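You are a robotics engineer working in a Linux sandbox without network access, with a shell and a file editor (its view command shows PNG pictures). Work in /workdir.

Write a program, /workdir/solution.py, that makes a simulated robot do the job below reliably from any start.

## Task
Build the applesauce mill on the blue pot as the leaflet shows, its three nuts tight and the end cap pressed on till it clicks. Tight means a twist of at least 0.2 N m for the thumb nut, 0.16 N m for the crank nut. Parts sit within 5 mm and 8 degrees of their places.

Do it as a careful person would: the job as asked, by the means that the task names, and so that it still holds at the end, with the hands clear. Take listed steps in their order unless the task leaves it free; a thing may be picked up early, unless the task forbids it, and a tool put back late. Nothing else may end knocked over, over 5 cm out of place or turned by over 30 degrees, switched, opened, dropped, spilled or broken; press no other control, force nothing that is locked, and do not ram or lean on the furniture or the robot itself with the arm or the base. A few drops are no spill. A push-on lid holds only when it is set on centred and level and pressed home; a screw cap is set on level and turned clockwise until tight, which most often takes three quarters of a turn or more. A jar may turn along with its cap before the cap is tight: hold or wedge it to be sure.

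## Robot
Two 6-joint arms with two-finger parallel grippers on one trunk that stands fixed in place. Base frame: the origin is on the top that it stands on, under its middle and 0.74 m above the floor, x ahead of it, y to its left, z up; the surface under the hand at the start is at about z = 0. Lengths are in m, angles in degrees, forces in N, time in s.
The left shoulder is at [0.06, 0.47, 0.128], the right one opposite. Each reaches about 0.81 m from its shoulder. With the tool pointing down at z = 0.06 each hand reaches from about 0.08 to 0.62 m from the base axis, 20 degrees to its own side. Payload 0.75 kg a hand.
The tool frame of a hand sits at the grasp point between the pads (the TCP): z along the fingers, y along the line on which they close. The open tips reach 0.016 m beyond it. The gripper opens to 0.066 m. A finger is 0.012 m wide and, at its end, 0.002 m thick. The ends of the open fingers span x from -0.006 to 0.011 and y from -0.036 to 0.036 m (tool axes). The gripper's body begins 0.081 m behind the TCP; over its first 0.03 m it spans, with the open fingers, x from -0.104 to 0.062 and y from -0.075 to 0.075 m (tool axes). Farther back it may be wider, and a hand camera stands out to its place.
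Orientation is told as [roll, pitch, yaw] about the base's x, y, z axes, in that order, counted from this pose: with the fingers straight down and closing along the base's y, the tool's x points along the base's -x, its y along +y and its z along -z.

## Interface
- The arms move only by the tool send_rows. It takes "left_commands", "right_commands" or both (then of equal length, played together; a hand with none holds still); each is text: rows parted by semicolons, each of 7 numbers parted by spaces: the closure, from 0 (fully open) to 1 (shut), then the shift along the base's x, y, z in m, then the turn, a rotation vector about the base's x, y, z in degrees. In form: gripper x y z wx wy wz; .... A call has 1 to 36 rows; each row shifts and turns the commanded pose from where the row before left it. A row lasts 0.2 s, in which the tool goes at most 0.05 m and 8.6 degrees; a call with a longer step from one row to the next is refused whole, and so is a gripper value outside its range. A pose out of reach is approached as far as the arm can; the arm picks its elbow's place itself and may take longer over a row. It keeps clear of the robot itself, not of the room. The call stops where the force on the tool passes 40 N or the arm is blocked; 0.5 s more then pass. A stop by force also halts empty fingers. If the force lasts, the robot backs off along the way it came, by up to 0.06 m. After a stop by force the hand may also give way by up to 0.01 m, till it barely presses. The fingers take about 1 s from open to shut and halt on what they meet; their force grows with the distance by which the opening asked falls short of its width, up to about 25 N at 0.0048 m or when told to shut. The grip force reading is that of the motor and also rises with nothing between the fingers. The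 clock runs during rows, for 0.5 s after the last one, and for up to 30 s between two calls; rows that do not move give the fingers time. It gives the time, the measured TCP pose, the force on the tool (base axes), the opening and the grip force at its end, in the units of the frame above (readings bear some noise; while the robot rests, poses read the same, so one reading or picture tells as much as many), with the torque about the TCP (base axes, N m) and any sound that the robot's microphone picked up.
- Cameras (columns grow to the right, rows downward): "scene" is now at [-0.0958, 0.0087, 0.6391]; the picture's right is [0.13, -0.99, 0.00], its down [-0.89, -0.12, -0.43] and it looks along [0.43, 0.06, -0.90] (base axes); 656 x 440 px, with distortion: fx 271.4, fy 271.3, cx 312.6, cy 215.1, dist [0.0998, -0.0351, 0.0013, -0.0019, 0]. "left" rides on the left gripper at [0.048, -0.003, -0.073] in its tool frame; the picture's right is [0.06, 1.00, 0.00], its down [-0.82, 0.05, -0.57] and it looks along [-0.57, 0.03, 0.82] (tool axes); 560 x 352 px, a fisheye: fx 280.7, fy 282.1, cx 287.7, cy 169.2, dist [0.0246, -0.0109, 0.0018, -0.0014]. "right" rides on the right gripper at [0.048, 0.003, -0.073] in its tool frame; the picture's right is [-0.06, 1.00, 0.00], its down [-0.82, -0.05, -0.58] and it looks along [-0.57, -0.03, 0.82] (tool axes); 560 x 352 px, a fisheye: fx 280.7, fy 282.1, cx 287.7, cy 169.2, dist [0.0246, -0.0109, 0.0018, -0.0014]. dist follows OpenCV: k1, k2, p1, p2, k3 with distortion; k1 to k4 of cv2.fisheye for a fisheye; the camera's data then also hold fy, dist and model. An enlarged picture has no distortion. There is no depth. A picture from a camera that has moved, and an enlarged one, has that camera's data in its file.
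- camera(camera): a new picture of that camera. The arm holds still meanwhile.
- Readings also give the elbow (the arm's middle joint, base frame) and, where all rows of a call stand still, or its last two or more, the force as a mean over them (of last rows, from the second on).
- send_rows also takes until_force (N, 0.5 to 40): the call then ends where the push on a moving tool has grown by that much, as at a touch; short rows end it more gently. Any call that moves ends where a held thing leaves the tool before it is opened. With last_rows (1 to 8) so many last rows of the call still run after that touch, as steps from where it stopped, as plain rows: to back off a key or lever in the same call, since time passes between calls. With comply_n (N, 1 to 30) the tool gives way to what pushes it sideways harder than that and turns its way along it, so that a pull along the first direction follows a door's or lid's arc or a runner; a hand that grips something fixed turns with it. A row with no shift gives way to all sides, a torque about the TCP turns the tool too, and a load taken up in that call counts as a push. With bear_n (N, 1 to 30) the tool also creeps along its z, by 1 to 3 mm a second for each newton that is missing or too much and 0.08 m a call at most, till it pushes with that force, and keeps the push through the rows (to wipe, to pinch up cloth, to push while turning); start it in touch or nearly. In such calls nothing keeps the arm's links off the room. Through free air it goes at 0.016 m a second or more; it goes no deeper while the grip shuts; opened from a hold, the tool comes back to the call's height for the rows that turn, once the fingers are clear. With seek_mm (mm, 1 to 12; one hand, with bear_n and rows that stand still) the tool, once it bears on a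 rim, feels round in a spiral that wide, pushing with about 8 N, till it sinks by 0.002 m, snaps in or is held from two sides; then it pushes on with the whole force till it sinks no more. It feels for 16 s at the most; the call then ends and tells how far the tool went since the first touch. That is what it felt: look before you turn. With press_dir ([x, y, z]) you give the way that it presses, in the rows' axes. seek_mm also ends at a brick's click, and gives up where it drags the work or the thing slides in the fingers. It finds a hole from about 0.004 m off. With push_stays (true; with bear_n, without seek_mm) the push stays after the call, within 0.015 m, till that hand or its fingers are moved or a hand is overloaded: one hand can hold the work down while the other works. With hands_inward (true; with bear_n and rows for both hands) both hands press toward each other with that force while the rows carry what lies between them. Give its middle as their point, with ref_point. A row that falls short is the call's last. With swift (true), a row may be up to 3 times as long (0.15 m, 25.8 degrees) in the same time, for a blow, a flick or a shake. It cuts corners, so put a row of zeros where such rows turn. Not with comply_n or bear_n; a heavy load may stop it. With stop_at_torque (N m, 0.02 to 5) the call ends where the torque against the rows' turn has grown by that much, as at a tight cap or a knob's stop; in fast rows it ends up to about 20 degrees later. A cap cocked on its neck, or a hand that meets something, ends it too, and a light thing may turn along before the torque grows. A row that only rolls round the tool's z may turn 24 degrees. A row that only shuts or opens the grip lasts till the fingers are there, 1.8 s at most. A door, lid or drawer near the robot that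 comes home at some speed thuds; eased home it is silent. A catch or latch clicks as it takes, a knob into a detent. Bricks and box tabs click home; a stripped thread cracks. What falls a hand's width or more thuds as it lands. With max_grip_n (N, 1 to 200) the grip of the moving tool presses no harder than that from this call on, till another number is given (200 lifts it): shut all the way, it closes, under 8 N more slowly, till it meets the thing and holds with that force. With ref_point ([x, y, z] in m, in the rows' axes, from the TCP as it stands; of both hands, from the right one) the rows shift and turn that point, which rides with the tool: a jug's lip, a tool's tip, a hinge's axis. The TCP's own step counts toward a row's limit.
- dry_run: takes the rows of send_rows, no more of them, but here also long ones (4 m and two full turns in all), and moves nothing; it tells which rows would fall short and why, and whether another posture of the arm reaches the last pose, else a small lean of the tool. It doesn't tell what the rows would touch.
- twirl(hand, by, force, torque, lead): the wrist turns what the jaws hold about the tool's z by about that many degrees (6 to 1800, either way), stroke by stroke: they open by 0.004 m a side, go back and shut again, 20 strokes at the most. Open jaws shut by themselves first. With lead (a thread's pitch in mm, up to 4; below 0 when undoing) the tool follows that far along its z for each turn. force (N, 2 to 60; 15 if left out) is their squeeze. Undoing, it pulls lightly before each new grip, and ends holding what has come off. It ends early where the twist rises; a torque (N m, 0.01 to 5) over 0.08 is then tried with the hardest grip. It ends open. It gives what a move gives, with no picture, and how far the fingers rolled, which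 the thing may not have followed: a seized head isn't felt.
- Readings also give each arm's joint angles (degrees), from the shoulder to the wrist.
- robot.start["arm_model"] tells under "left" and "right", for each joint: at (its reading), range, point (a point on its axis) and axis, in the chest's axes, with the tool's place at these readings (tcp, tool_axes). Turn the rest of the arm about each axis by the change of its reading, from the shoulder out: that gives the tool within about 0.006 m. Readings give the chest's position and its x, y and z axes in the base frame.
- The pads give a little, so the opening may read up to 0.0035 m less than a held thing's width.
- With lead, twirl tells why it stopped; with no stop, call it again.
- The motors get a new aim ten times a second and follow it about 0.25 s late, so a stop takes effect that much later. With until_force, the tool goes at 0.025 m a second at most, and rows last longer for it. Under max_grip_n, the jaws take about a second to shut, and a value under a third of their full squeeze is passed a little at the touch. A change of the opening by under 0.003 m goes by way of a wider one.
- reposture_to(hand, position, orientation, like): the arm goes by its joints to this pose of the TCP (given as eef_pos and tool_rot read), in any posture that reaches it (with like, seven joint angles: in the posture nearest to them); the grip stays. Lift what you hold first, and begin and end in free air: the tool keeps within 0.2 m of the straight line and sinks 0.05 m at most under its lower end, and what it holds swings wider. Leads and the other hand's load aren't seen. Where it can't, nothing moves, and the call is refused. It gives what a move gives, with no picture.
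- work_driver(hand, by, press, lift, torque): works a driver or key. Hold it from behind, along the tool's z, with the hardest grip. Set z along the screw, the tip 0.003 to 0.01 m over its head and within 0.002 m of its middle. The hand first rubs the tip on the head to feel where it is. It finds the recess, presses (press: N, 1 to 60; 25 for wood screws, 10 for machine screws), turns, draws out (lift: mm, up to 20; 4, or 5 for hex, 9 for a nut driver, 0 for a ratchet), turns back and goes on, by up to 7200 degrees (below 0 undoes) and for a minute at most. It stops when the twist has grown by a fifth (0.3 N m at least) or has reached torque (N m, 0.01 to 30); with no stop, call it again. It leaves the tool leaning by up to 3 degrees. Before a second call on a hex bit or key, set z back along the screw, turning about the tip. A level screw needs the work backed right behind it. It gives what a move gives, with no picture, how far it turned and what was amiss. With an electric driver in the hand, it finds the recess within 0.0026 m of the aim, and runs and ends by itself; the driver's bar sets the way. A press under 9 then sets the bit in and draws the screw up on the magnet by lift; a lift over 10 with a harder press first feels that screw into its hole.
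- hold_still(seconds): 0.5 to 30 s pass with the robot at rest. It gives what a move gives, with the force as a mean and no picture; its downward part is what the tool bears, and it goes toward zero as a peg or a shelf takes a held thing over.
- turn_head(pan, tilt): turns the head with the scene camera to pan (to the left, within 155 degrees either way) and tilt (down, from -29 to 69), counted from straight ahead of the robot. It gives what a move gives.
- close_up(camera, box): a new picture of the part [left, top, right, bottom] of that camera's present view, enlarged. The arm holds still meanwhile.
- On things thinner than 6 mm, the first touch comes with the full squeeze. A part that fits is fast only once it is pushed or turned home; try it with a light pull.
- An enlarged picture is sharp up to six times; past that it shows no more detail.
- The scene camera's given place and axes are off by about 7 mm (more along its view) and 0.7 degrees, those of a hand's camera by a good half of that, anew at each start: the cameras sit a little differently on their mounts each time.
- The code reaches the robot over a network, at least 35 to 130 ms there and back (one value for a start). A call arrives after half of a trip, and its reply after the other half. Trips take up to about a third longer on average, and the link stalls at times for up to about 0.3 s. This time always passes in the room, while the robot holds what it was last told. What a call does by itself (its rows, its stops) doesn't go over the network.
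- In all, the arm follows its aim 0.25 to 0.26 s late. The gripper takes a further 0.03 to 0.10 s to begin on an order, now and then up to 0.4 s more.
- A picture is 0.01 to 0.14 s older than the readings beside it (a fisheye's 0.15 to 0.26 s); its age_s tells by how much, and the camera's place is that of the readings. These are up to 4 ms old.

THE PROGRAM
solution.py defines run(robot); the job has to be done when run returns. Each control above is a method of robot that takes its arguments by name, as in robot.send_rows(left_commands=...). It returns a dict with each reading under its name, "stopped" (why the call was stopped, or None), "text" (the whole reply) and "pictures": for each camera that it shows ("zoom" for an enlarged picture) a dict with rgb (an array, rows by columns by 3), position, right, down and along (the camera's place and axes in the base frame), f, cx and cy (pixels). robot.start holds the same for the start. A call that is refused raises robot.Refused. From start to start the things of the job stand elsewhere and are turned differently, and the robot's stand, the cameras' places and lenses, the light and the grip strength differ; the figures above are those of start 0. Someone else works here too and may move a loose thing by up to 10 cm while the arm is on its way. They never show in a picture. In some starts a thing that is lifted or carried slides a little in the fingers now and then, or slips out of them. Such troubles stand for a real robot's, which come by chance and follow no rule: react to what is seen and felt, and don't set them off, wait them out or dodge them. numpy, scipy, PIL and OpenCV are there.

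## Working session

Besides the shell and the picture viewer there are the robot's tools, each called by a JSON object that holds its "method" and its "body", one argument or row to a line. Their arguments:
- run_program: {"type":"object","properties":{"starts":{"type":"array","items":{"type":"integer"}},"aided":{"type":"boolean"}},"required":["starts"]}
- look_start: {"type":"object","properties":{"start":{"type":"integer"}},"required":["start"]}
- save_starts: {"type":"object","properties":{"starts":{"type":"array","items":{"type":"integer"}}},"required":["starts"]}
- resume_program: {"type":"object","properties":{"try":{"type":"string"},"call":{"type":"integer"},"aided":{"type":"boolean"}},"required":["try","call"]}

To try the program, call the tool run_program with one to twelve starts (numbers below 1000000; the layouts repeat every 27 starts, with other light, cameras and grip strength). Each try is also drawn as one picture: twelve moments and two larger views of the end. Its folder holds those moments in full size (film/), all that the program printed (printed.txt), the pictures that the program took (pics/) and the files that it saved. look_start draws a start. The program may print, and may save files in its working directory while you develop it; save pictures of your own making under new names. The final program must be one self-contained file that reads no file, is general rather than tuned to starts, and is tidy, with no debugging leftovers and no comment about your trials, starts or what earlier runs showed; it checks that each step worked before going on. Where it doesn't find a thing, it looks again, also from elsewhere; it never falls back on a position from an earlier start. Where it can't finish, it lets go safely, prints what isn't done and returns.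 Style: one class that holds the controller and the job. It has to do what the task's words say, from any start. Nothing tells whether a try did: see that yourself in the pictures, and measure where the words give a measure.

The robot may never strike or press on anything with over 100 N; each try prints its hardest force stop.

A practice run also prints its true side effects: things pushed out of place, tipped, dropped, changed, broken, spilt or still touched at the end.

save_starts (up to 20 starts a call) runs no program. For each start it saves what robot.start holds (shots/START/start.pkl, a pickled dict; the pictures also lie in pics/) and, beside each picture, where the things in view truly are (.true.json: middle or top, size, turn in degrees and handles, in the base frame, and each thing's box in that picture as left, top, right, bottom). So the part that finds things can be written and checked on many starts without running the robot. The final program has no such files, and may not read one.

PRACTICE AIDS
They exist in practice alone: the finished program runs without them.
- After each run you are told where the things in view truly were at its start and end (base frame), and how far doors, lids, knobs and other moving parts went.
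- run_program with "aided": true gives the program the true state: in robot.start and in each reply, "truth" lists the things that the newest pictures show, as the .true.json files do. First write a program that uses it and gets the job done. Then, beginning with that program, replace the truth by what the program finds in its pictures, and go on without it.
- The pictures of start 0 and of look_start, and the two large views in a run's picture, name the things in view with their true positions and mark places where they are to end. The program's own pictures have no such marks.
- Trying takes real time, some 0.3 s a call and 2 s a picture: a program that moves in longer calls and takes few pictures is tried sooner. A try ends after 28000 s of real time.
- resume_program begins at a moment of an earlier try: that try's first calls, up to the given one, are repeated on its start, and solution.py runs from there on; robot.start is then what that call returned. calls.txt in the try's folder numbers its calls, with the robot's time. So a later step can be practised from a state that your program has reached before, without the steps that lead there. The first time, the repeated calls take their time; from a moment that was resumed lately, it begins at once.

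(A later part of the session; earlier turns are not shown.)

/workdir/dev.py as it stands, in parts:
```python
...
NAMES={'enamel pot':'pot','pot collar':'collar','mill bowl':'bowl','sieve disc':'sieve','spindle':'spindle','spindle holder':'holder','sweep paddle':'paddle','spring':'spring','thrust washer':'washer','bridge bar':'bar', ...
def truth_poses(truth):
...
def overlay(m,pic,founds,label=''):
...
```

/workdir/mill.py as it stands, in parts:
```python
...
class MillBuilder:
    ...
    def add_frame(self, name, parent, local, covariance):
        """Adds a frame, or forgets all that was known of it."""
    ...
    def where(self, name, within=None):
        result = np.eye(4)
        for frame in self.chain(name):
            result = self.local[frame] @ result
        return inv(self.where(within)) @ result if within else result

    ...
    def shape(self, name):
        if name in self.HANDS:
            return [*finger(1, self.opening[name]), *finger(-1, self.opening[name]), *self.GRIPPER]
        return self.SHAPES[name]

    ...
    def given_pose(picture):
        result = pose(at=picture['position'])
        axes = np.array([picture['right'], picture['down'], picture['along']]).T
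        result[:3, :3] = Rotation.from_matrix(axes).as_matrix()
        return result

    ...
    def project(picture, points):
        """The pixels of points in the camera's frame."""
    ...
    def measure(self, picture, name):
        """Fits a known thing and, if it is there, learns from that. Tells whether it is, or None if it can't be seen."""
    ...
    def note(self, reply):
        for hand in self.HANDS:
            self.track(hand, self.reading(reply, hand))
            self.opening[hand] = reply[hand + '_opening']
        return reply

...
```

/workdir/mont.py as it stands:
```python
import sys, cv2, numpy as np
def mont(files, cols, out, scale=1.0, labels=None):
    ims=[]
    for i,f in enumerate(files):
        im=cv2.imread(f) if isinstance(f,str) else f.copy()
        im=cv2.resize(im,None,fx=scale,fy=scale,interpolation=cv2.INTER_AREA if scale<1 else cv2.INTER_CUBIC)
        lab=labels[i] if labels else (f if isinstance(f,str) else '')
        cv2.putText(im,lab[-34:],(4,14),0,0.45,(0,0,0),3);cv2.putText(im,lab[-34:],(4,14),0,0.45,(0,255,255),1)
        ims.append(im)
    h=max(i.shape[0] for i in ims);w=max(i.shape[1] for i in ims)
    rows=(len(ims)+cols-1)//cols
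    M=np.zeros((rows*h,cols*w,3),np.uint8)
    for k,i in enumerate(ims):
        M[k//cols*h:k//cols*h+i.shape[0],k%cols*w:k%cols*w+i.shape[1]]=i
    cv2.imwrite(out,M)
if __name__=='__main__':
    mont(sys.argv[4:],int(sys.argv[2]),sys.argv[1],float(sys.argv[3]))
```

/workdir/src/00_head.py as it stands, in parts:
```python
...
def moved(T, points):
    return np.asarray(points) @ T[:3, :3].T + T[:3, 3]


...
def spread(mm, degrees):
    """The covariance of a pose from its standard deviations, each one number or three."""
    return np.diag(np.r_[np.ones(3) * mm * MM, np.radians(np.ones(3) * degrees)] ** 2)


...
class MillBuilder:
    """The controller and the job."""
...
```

View /workdir/v/a.jpg

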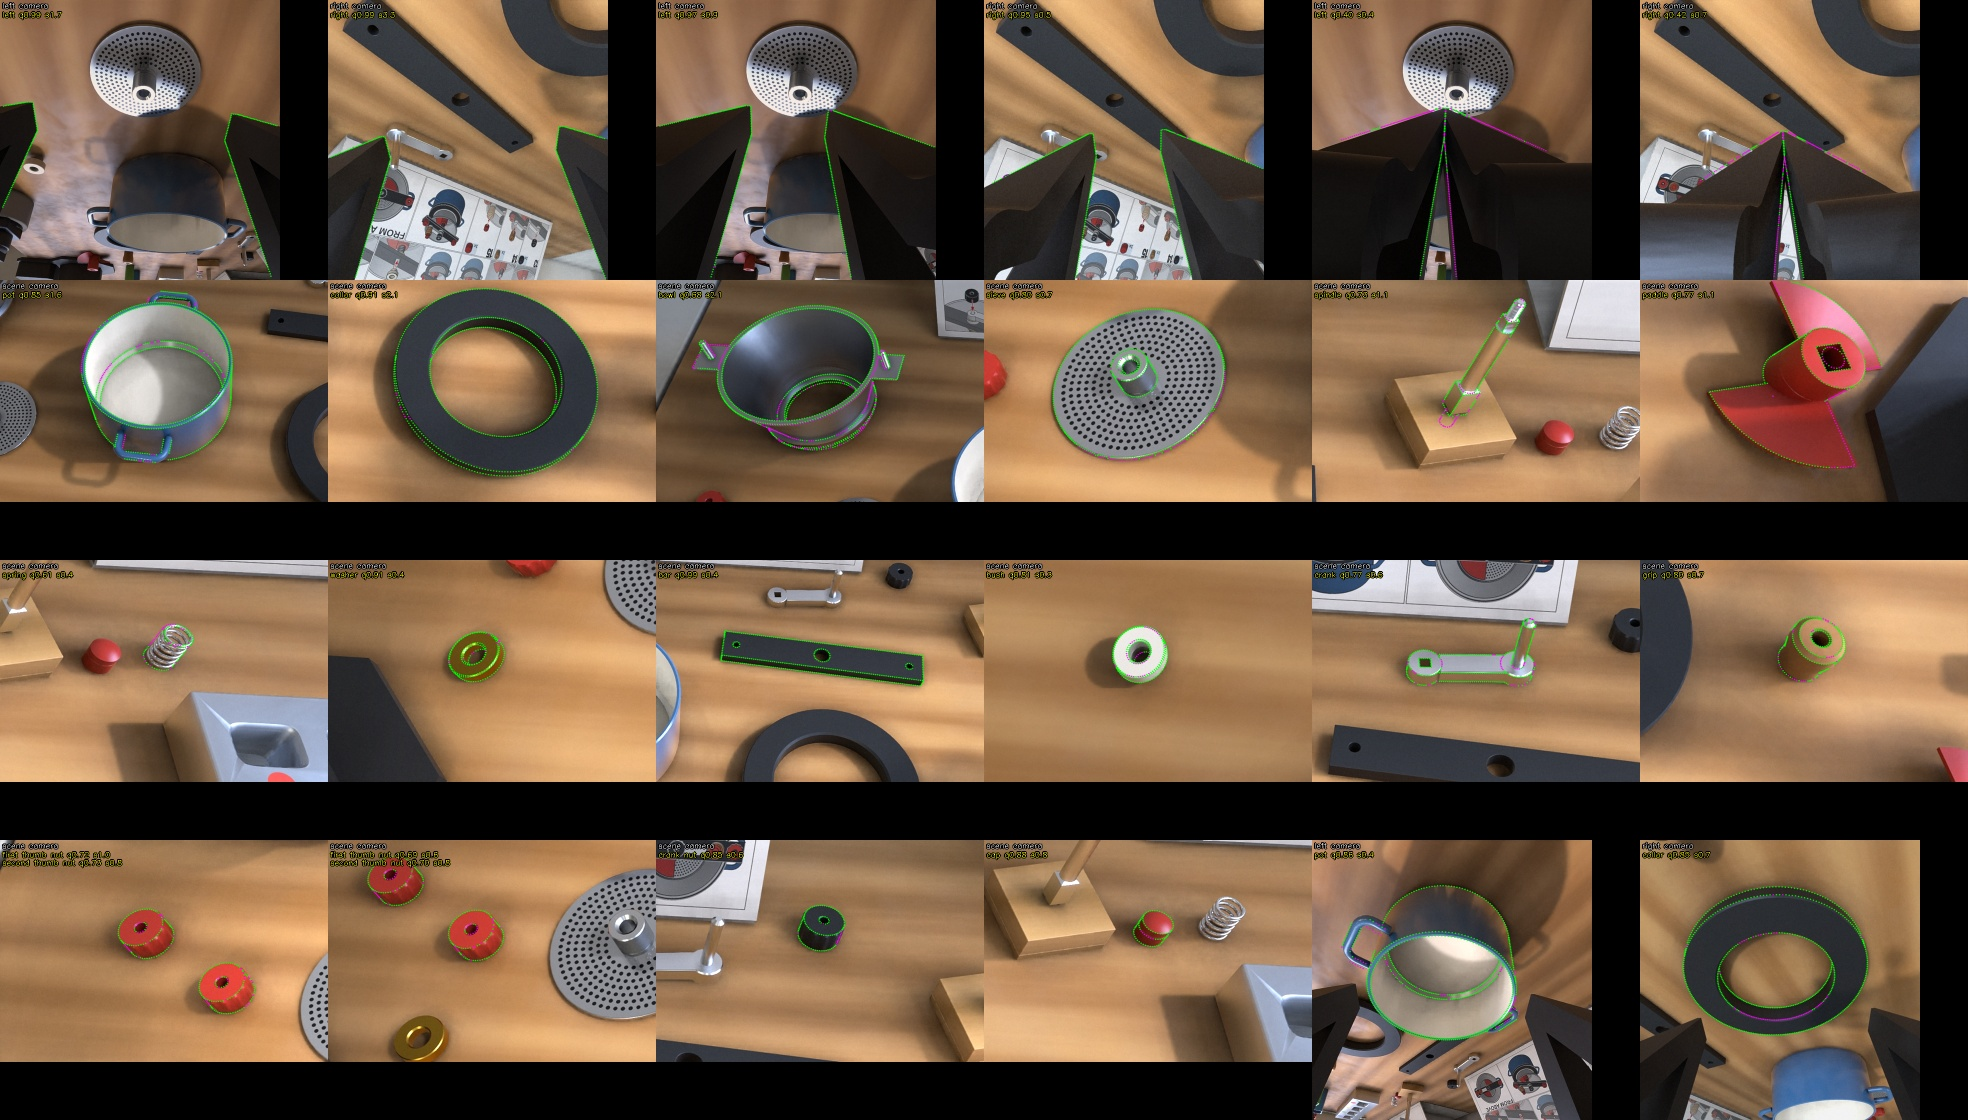

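View /workdir/v/b.jpg

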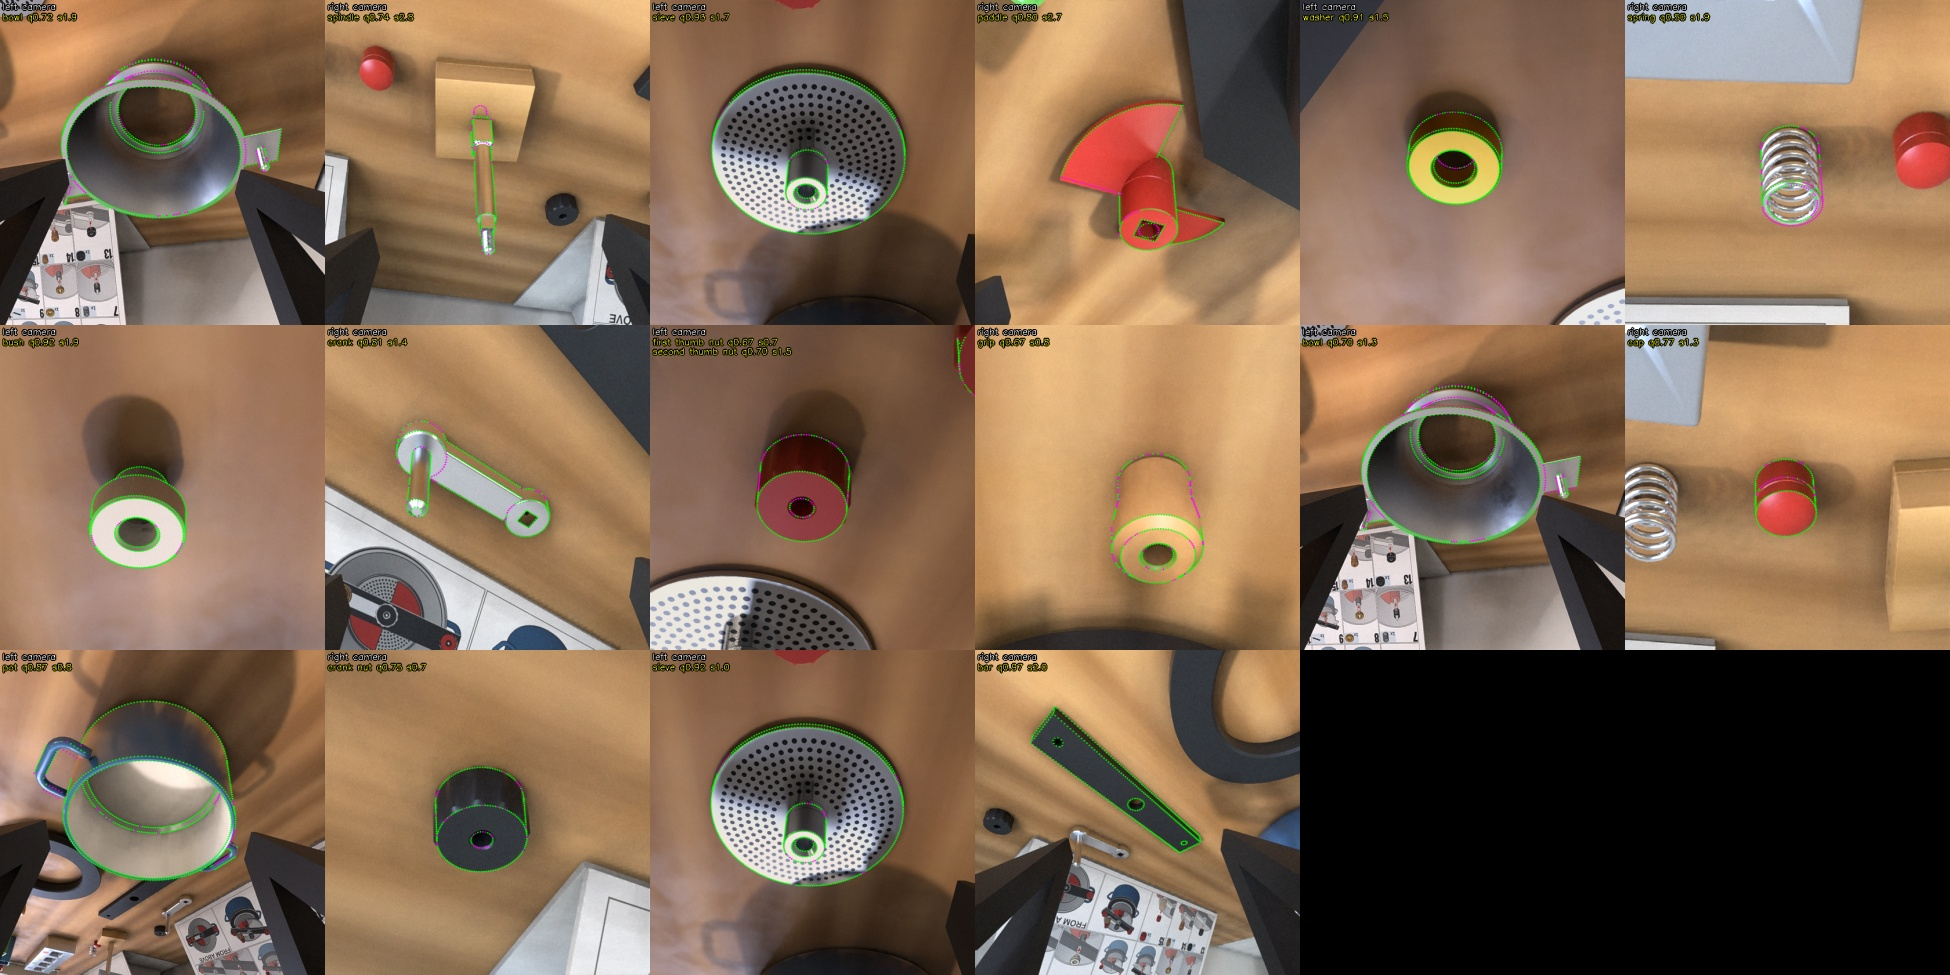

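```bash
cd /workdir && cat > t_ortho.py <<'E'
from dev import *
from mont import mont
import json
ims=[]
for S in range(27):
    st=pickle.load(open(f'shots/{S}/start.pkl','rb')); p=st['pictures']['scene']
    X,Y=np.meshgrid(np.arange(1.0,-.1,-.005),np.arange(.8,-.8,-.005),indexing='ij')
    px=MillBuilder.project(p,moved(inv(MillBuilder.given_pose(p)),np.c_[X.ravel(),Y.ravel(),0*X.ravel()])).reshape(*X.shape,2).astype(np.float32)
    im=cv2.remap(p['rgb'],px,None,cv2.INTER_LINEAR)
    ims.append(np.clip(im[...,::-1]*(200/np.percentile(im,97)),0,255).astype(np.uint8))
    print(S,[(t['name'],t['centre'],t['size'],t['yaw']) for t in json.load(open(f'shots/{S}/pics/000_scene.true.json'))['things'] if t['name'] not in NAMES],end='; ')
mont(ims,6,'v/a.jpg',1,[str(i) for i in range(27)])
E
python3 t_ortho.py
```

```text
0 []; 1 []; 2 []; 3 []; 4 []; 5 []; 6 []; 7 []; 8 [('leaflet', [0.593, 0.093, 0.133], [0.42, 0.193, 0.265], -90.0)]; 9 []; 10 [('leaflet', [0.589, 0.075, 0.133], [0.42, 0.193, 0.265], -90.0)]; 11 []; 12 []; 13 []; 14 []; 15 []; 16 []; 17 []; 18 []; 19 []; 20 []; 21 []; 22 []; 23 []; 24 []; 25 []; 26 []; 
```

View /workdir/v/a.jpg

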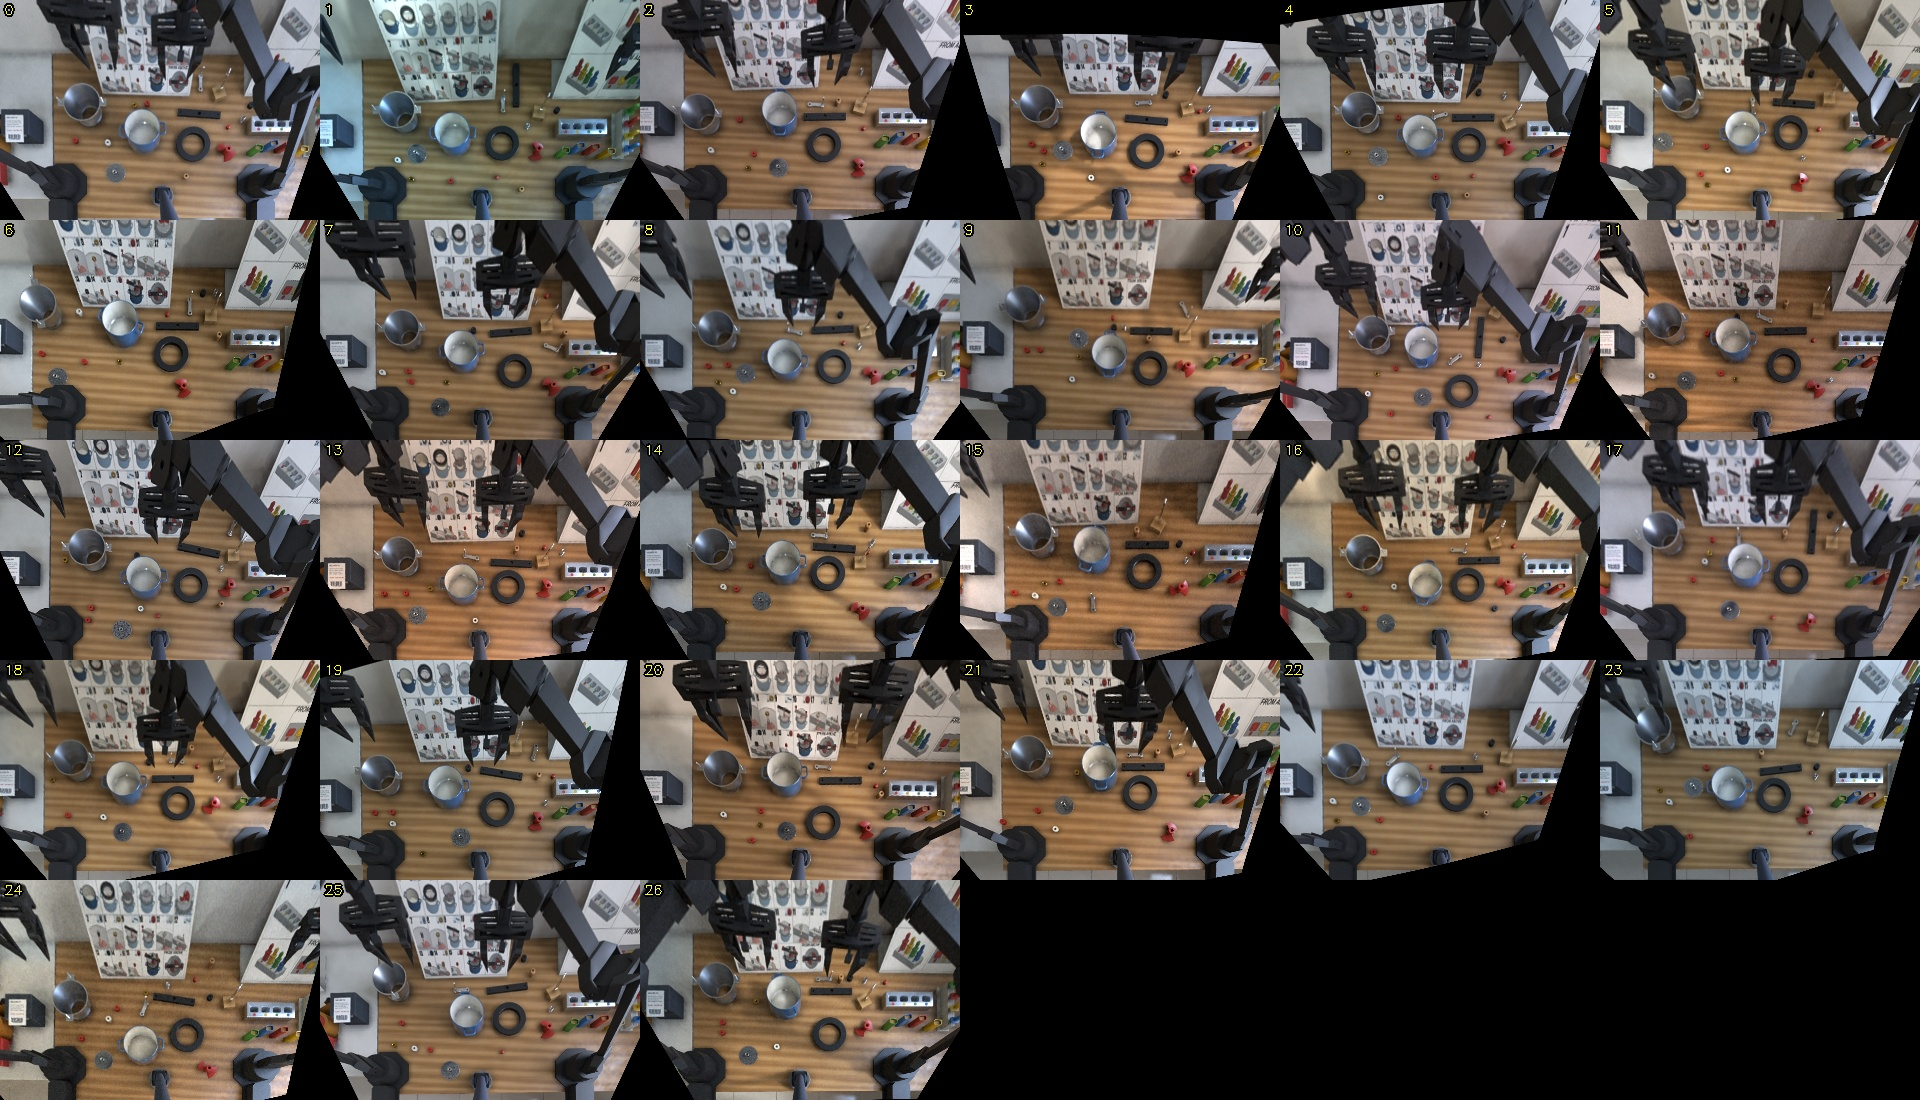

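```bash
cd /workdir && cat > t_gr.py <<'E'
from dev import *
from mont import mont
import glob
for f in sorted(glob.glob('runs/00[79]*/log.pkl')):
    D=pickle.load(open(f,'rb')); seen={}
    for l in D['log']:
        for t in list(l['r'].get('truth',[]))+list(D['truth']):
            if t['name'] not in NAMES or 'holder' in t['name']: seen[t['name']]=(t['centre'],t['size'],t['yaw'])
    print(f,seen)
S=14
class R: start=pickle.load(open(f'shots/{S}/start.pkl','rb'))
D=pickle.load(open(f'runs/009_start{S}/log.pkl','rb'))
m=MillBuilder(R); TP=truth_poses(D['truth'])
m.add_frame('scene camera',None,m.given_pose(D['log'][0]['pic']),spread((6,6,10),.7))
for n,T in TP.items(): m.add_frame(n,None,T,spread((.5,.5,.3),(.3,.3,3)))
ims=[]
log=D['log'][1:]
log=[l for l in log if l['tag']=='fingers']+[l for l in log if l['tag'] not in('fingers',)]
for l in log:
    m.note(l['r']); cam=l['cam']+' camera'; pic=l['pic']
    pic=dict(pic,camera=cam,smooth=cv2.GaussianBlur(pic['rgb'].astype(np.float32),(0,0),.8))
    n=l['cam'] if l['tag']=='fingers' else NAMES.get(l['tag'])
    if n: m.measure(pic,n)
    if l['tag'] in('other','leaflet'):
        im=(255*(overlay(m,pic,[])/255)**.5).astype(np.uint8)
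        for k,P,_ in m.shape('left'):
            if k=='hull': cv2.polylines(im,[cv2.convexHull(m.project(pic,moved(m.where('left',cam),P)).astype(np.int32))],True,(0,255,0),1)
        ims.append(im)
ims.append(overlay(m,D['log'][0]['pic'],[]))
mont(ims,3,'v/a.jpg',1)
E
OMP_NUM_THREADS=1 python3 t_gr.py
```

```text
runs/007_start0/log.pkl {}
runs/007_start3/log.pkl {}
runs/007_start4/log.pkl {}
runs/007_start7/log.pkl {}
runs/009_start14/log.pkl {}
runs/009_start3/log.pkl {}
```

View /workdir/v/a.jpg

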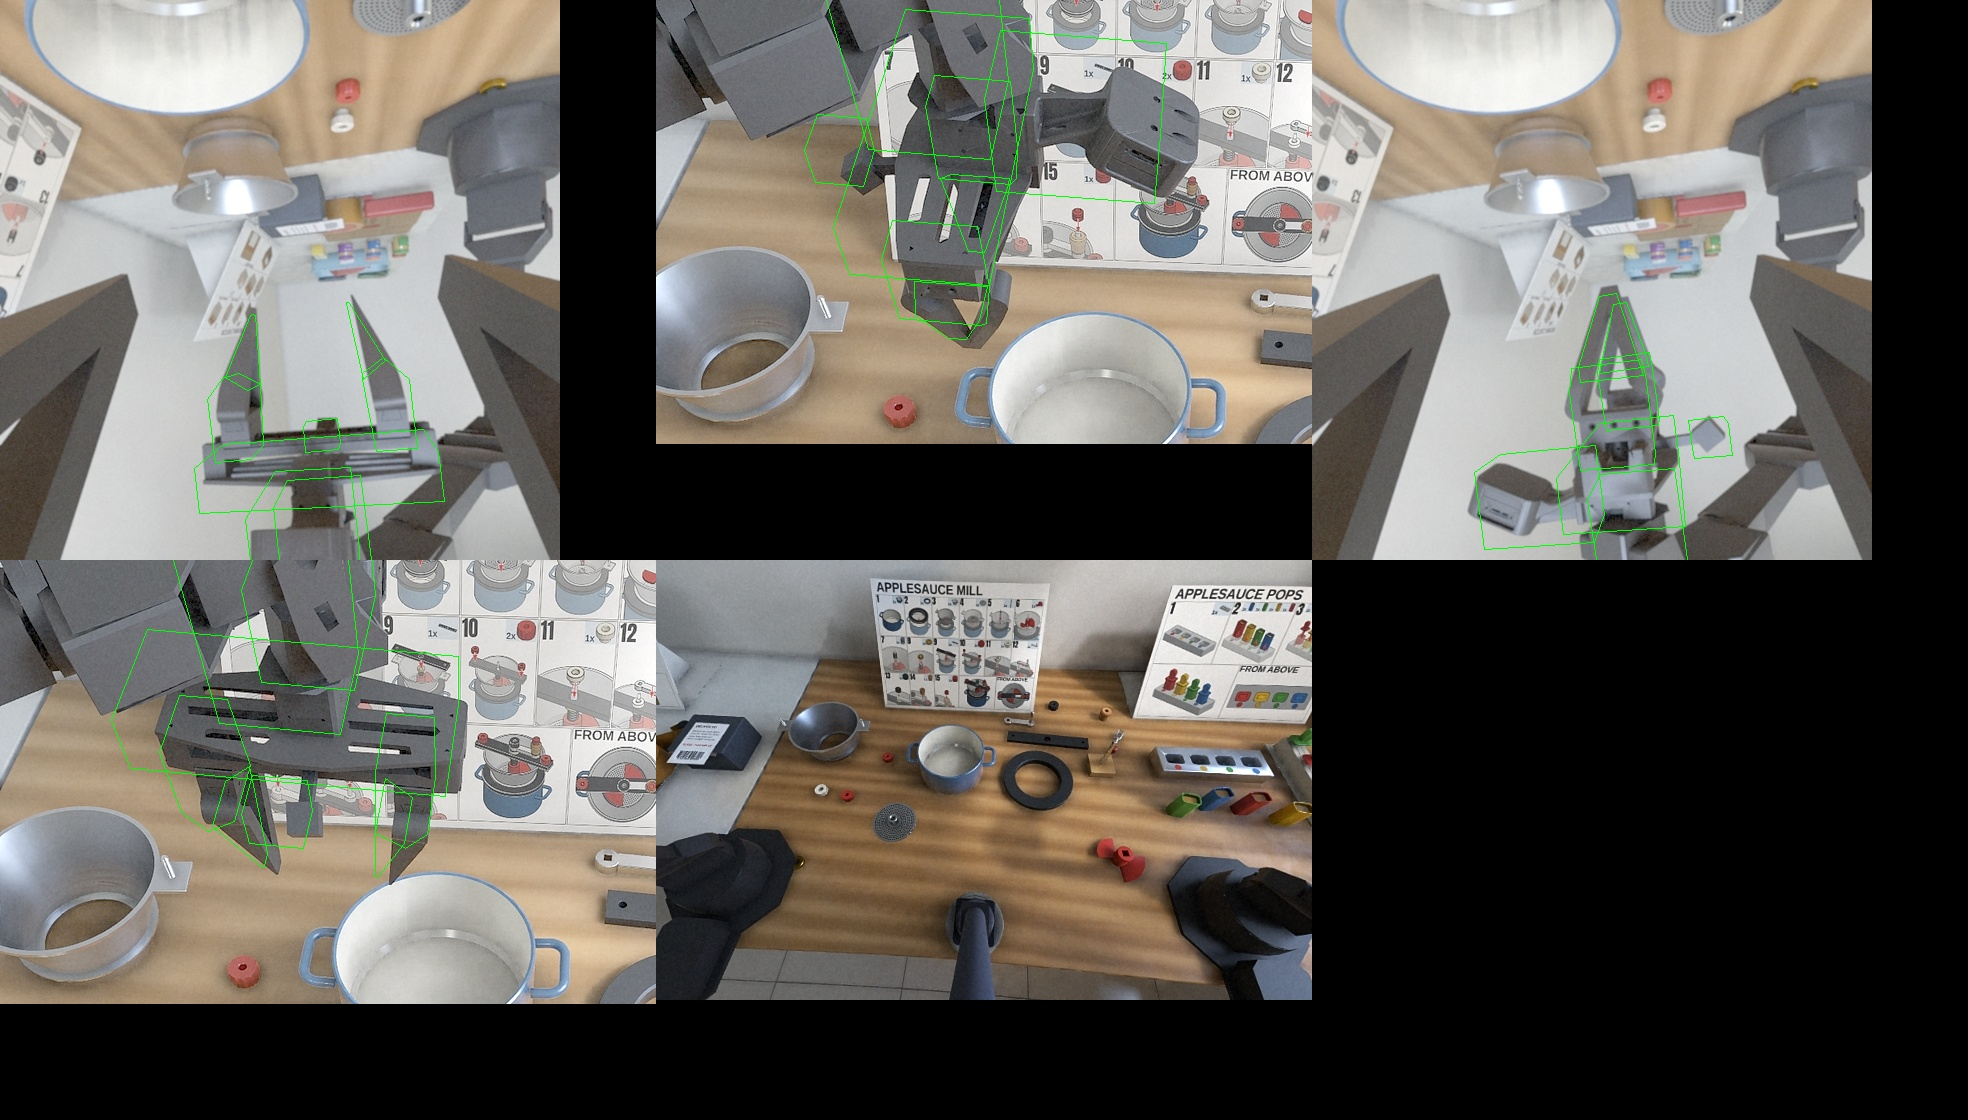

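```bash
cd /workdir && cat > t_lf.py <<'E'
exec(open('t_gr.py').read().split('S=14')[0].split('for f in')[0]+'S=14'+open('t_gr.py').read().split('S=14')[1])
from scipy.optimize import least_squares
p=D['log'][0]['pic']; C=inv(m.where('scene camera'))
np.set_printoptions(precision=3)
def bp(u,v,z): return least_squares(lambda x:(m.project(p,moved(C,[[x[0],x[1],z]]))[0]-(u,v)),[.3,0]).x
for n,u,v,z in [('tl',215,17,.265),('tr',394,24,.265),('bl',229,148,0),('br',377,155,0),('l2 bl',477,157,0),('l2 tl',514,25,.265),('mould',497,218,0),('mould',495,188,.025),('green',512,248,0),('green top',519,237,.05),('printer',88,211,0),('printer',105,173,0),('wall',300,108,0),('base',139,292,0),('base',127,333,0),('base r',512,318,0),('base r',522,367,0),('pole',290,362,0),('pole',348,364,0),('pole',319,334,0),('edge',200,395,0),('left edge',165,100,0)]: print(n,bp(u,v,z))
cv2.imwrite('v/a.jpg',cv2.resize(ims[-1],None,fx=2.2,fy=2.2,interpolation=cv2.INTER_CUBIC))
import json
A={}
for S in range(27):
    for t in json.load(open(f'shots/{S}/pics/000_scene.true.json'))['things']: A.setdefault(S,[]).append(t['name'])
print({S:len(v) for S,v in A.items()})
E
OMP_NUM_THREADS=1 python3 t_lf.py
```

```text
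tl [0.702 0.287]
tr [ 0.696 -0.132]
bl [0.546 0.288]
br [ 0.545 -0.135]
l2 bl [ 0.55  -0.404]
l2 tl [ 0.692 -0.393]
mould [ 0.352 -0.408]
mould [ 0.423 -0.409]
green [ 0.273 -0.42 ]
green top [ 0.273 -0.408]
printer [0.309 0.577]
printer [0.429 0.588]
wall [0.734 0.1  ]
base [0.118 0.382]
base [0.038 0.373]
base r [ 0.116 -0.376]
base r [ 0.029 -0.367]
pole [0.003 0.053]
pole [ 0.007 -0.055]
pole [0.055 0.002]
edge [-0.057  0.205]
left edge [0.737 0.53 ]
{0: 16, 1: 16, 2: 16, 3: 16, 4: 16, 5: 16, 6: 16, 7: 16, 8: 16, 9: 16, 10: 16, 11: 16, 12: 16, 13: 16, 14: 16, 15: 16, 16: 16, 17: 16, 18: 16, 19: 16, 20: 16, 21: 16, 22: 16, 23: 16, 24: 16, 25: 16, 26: 16}
```

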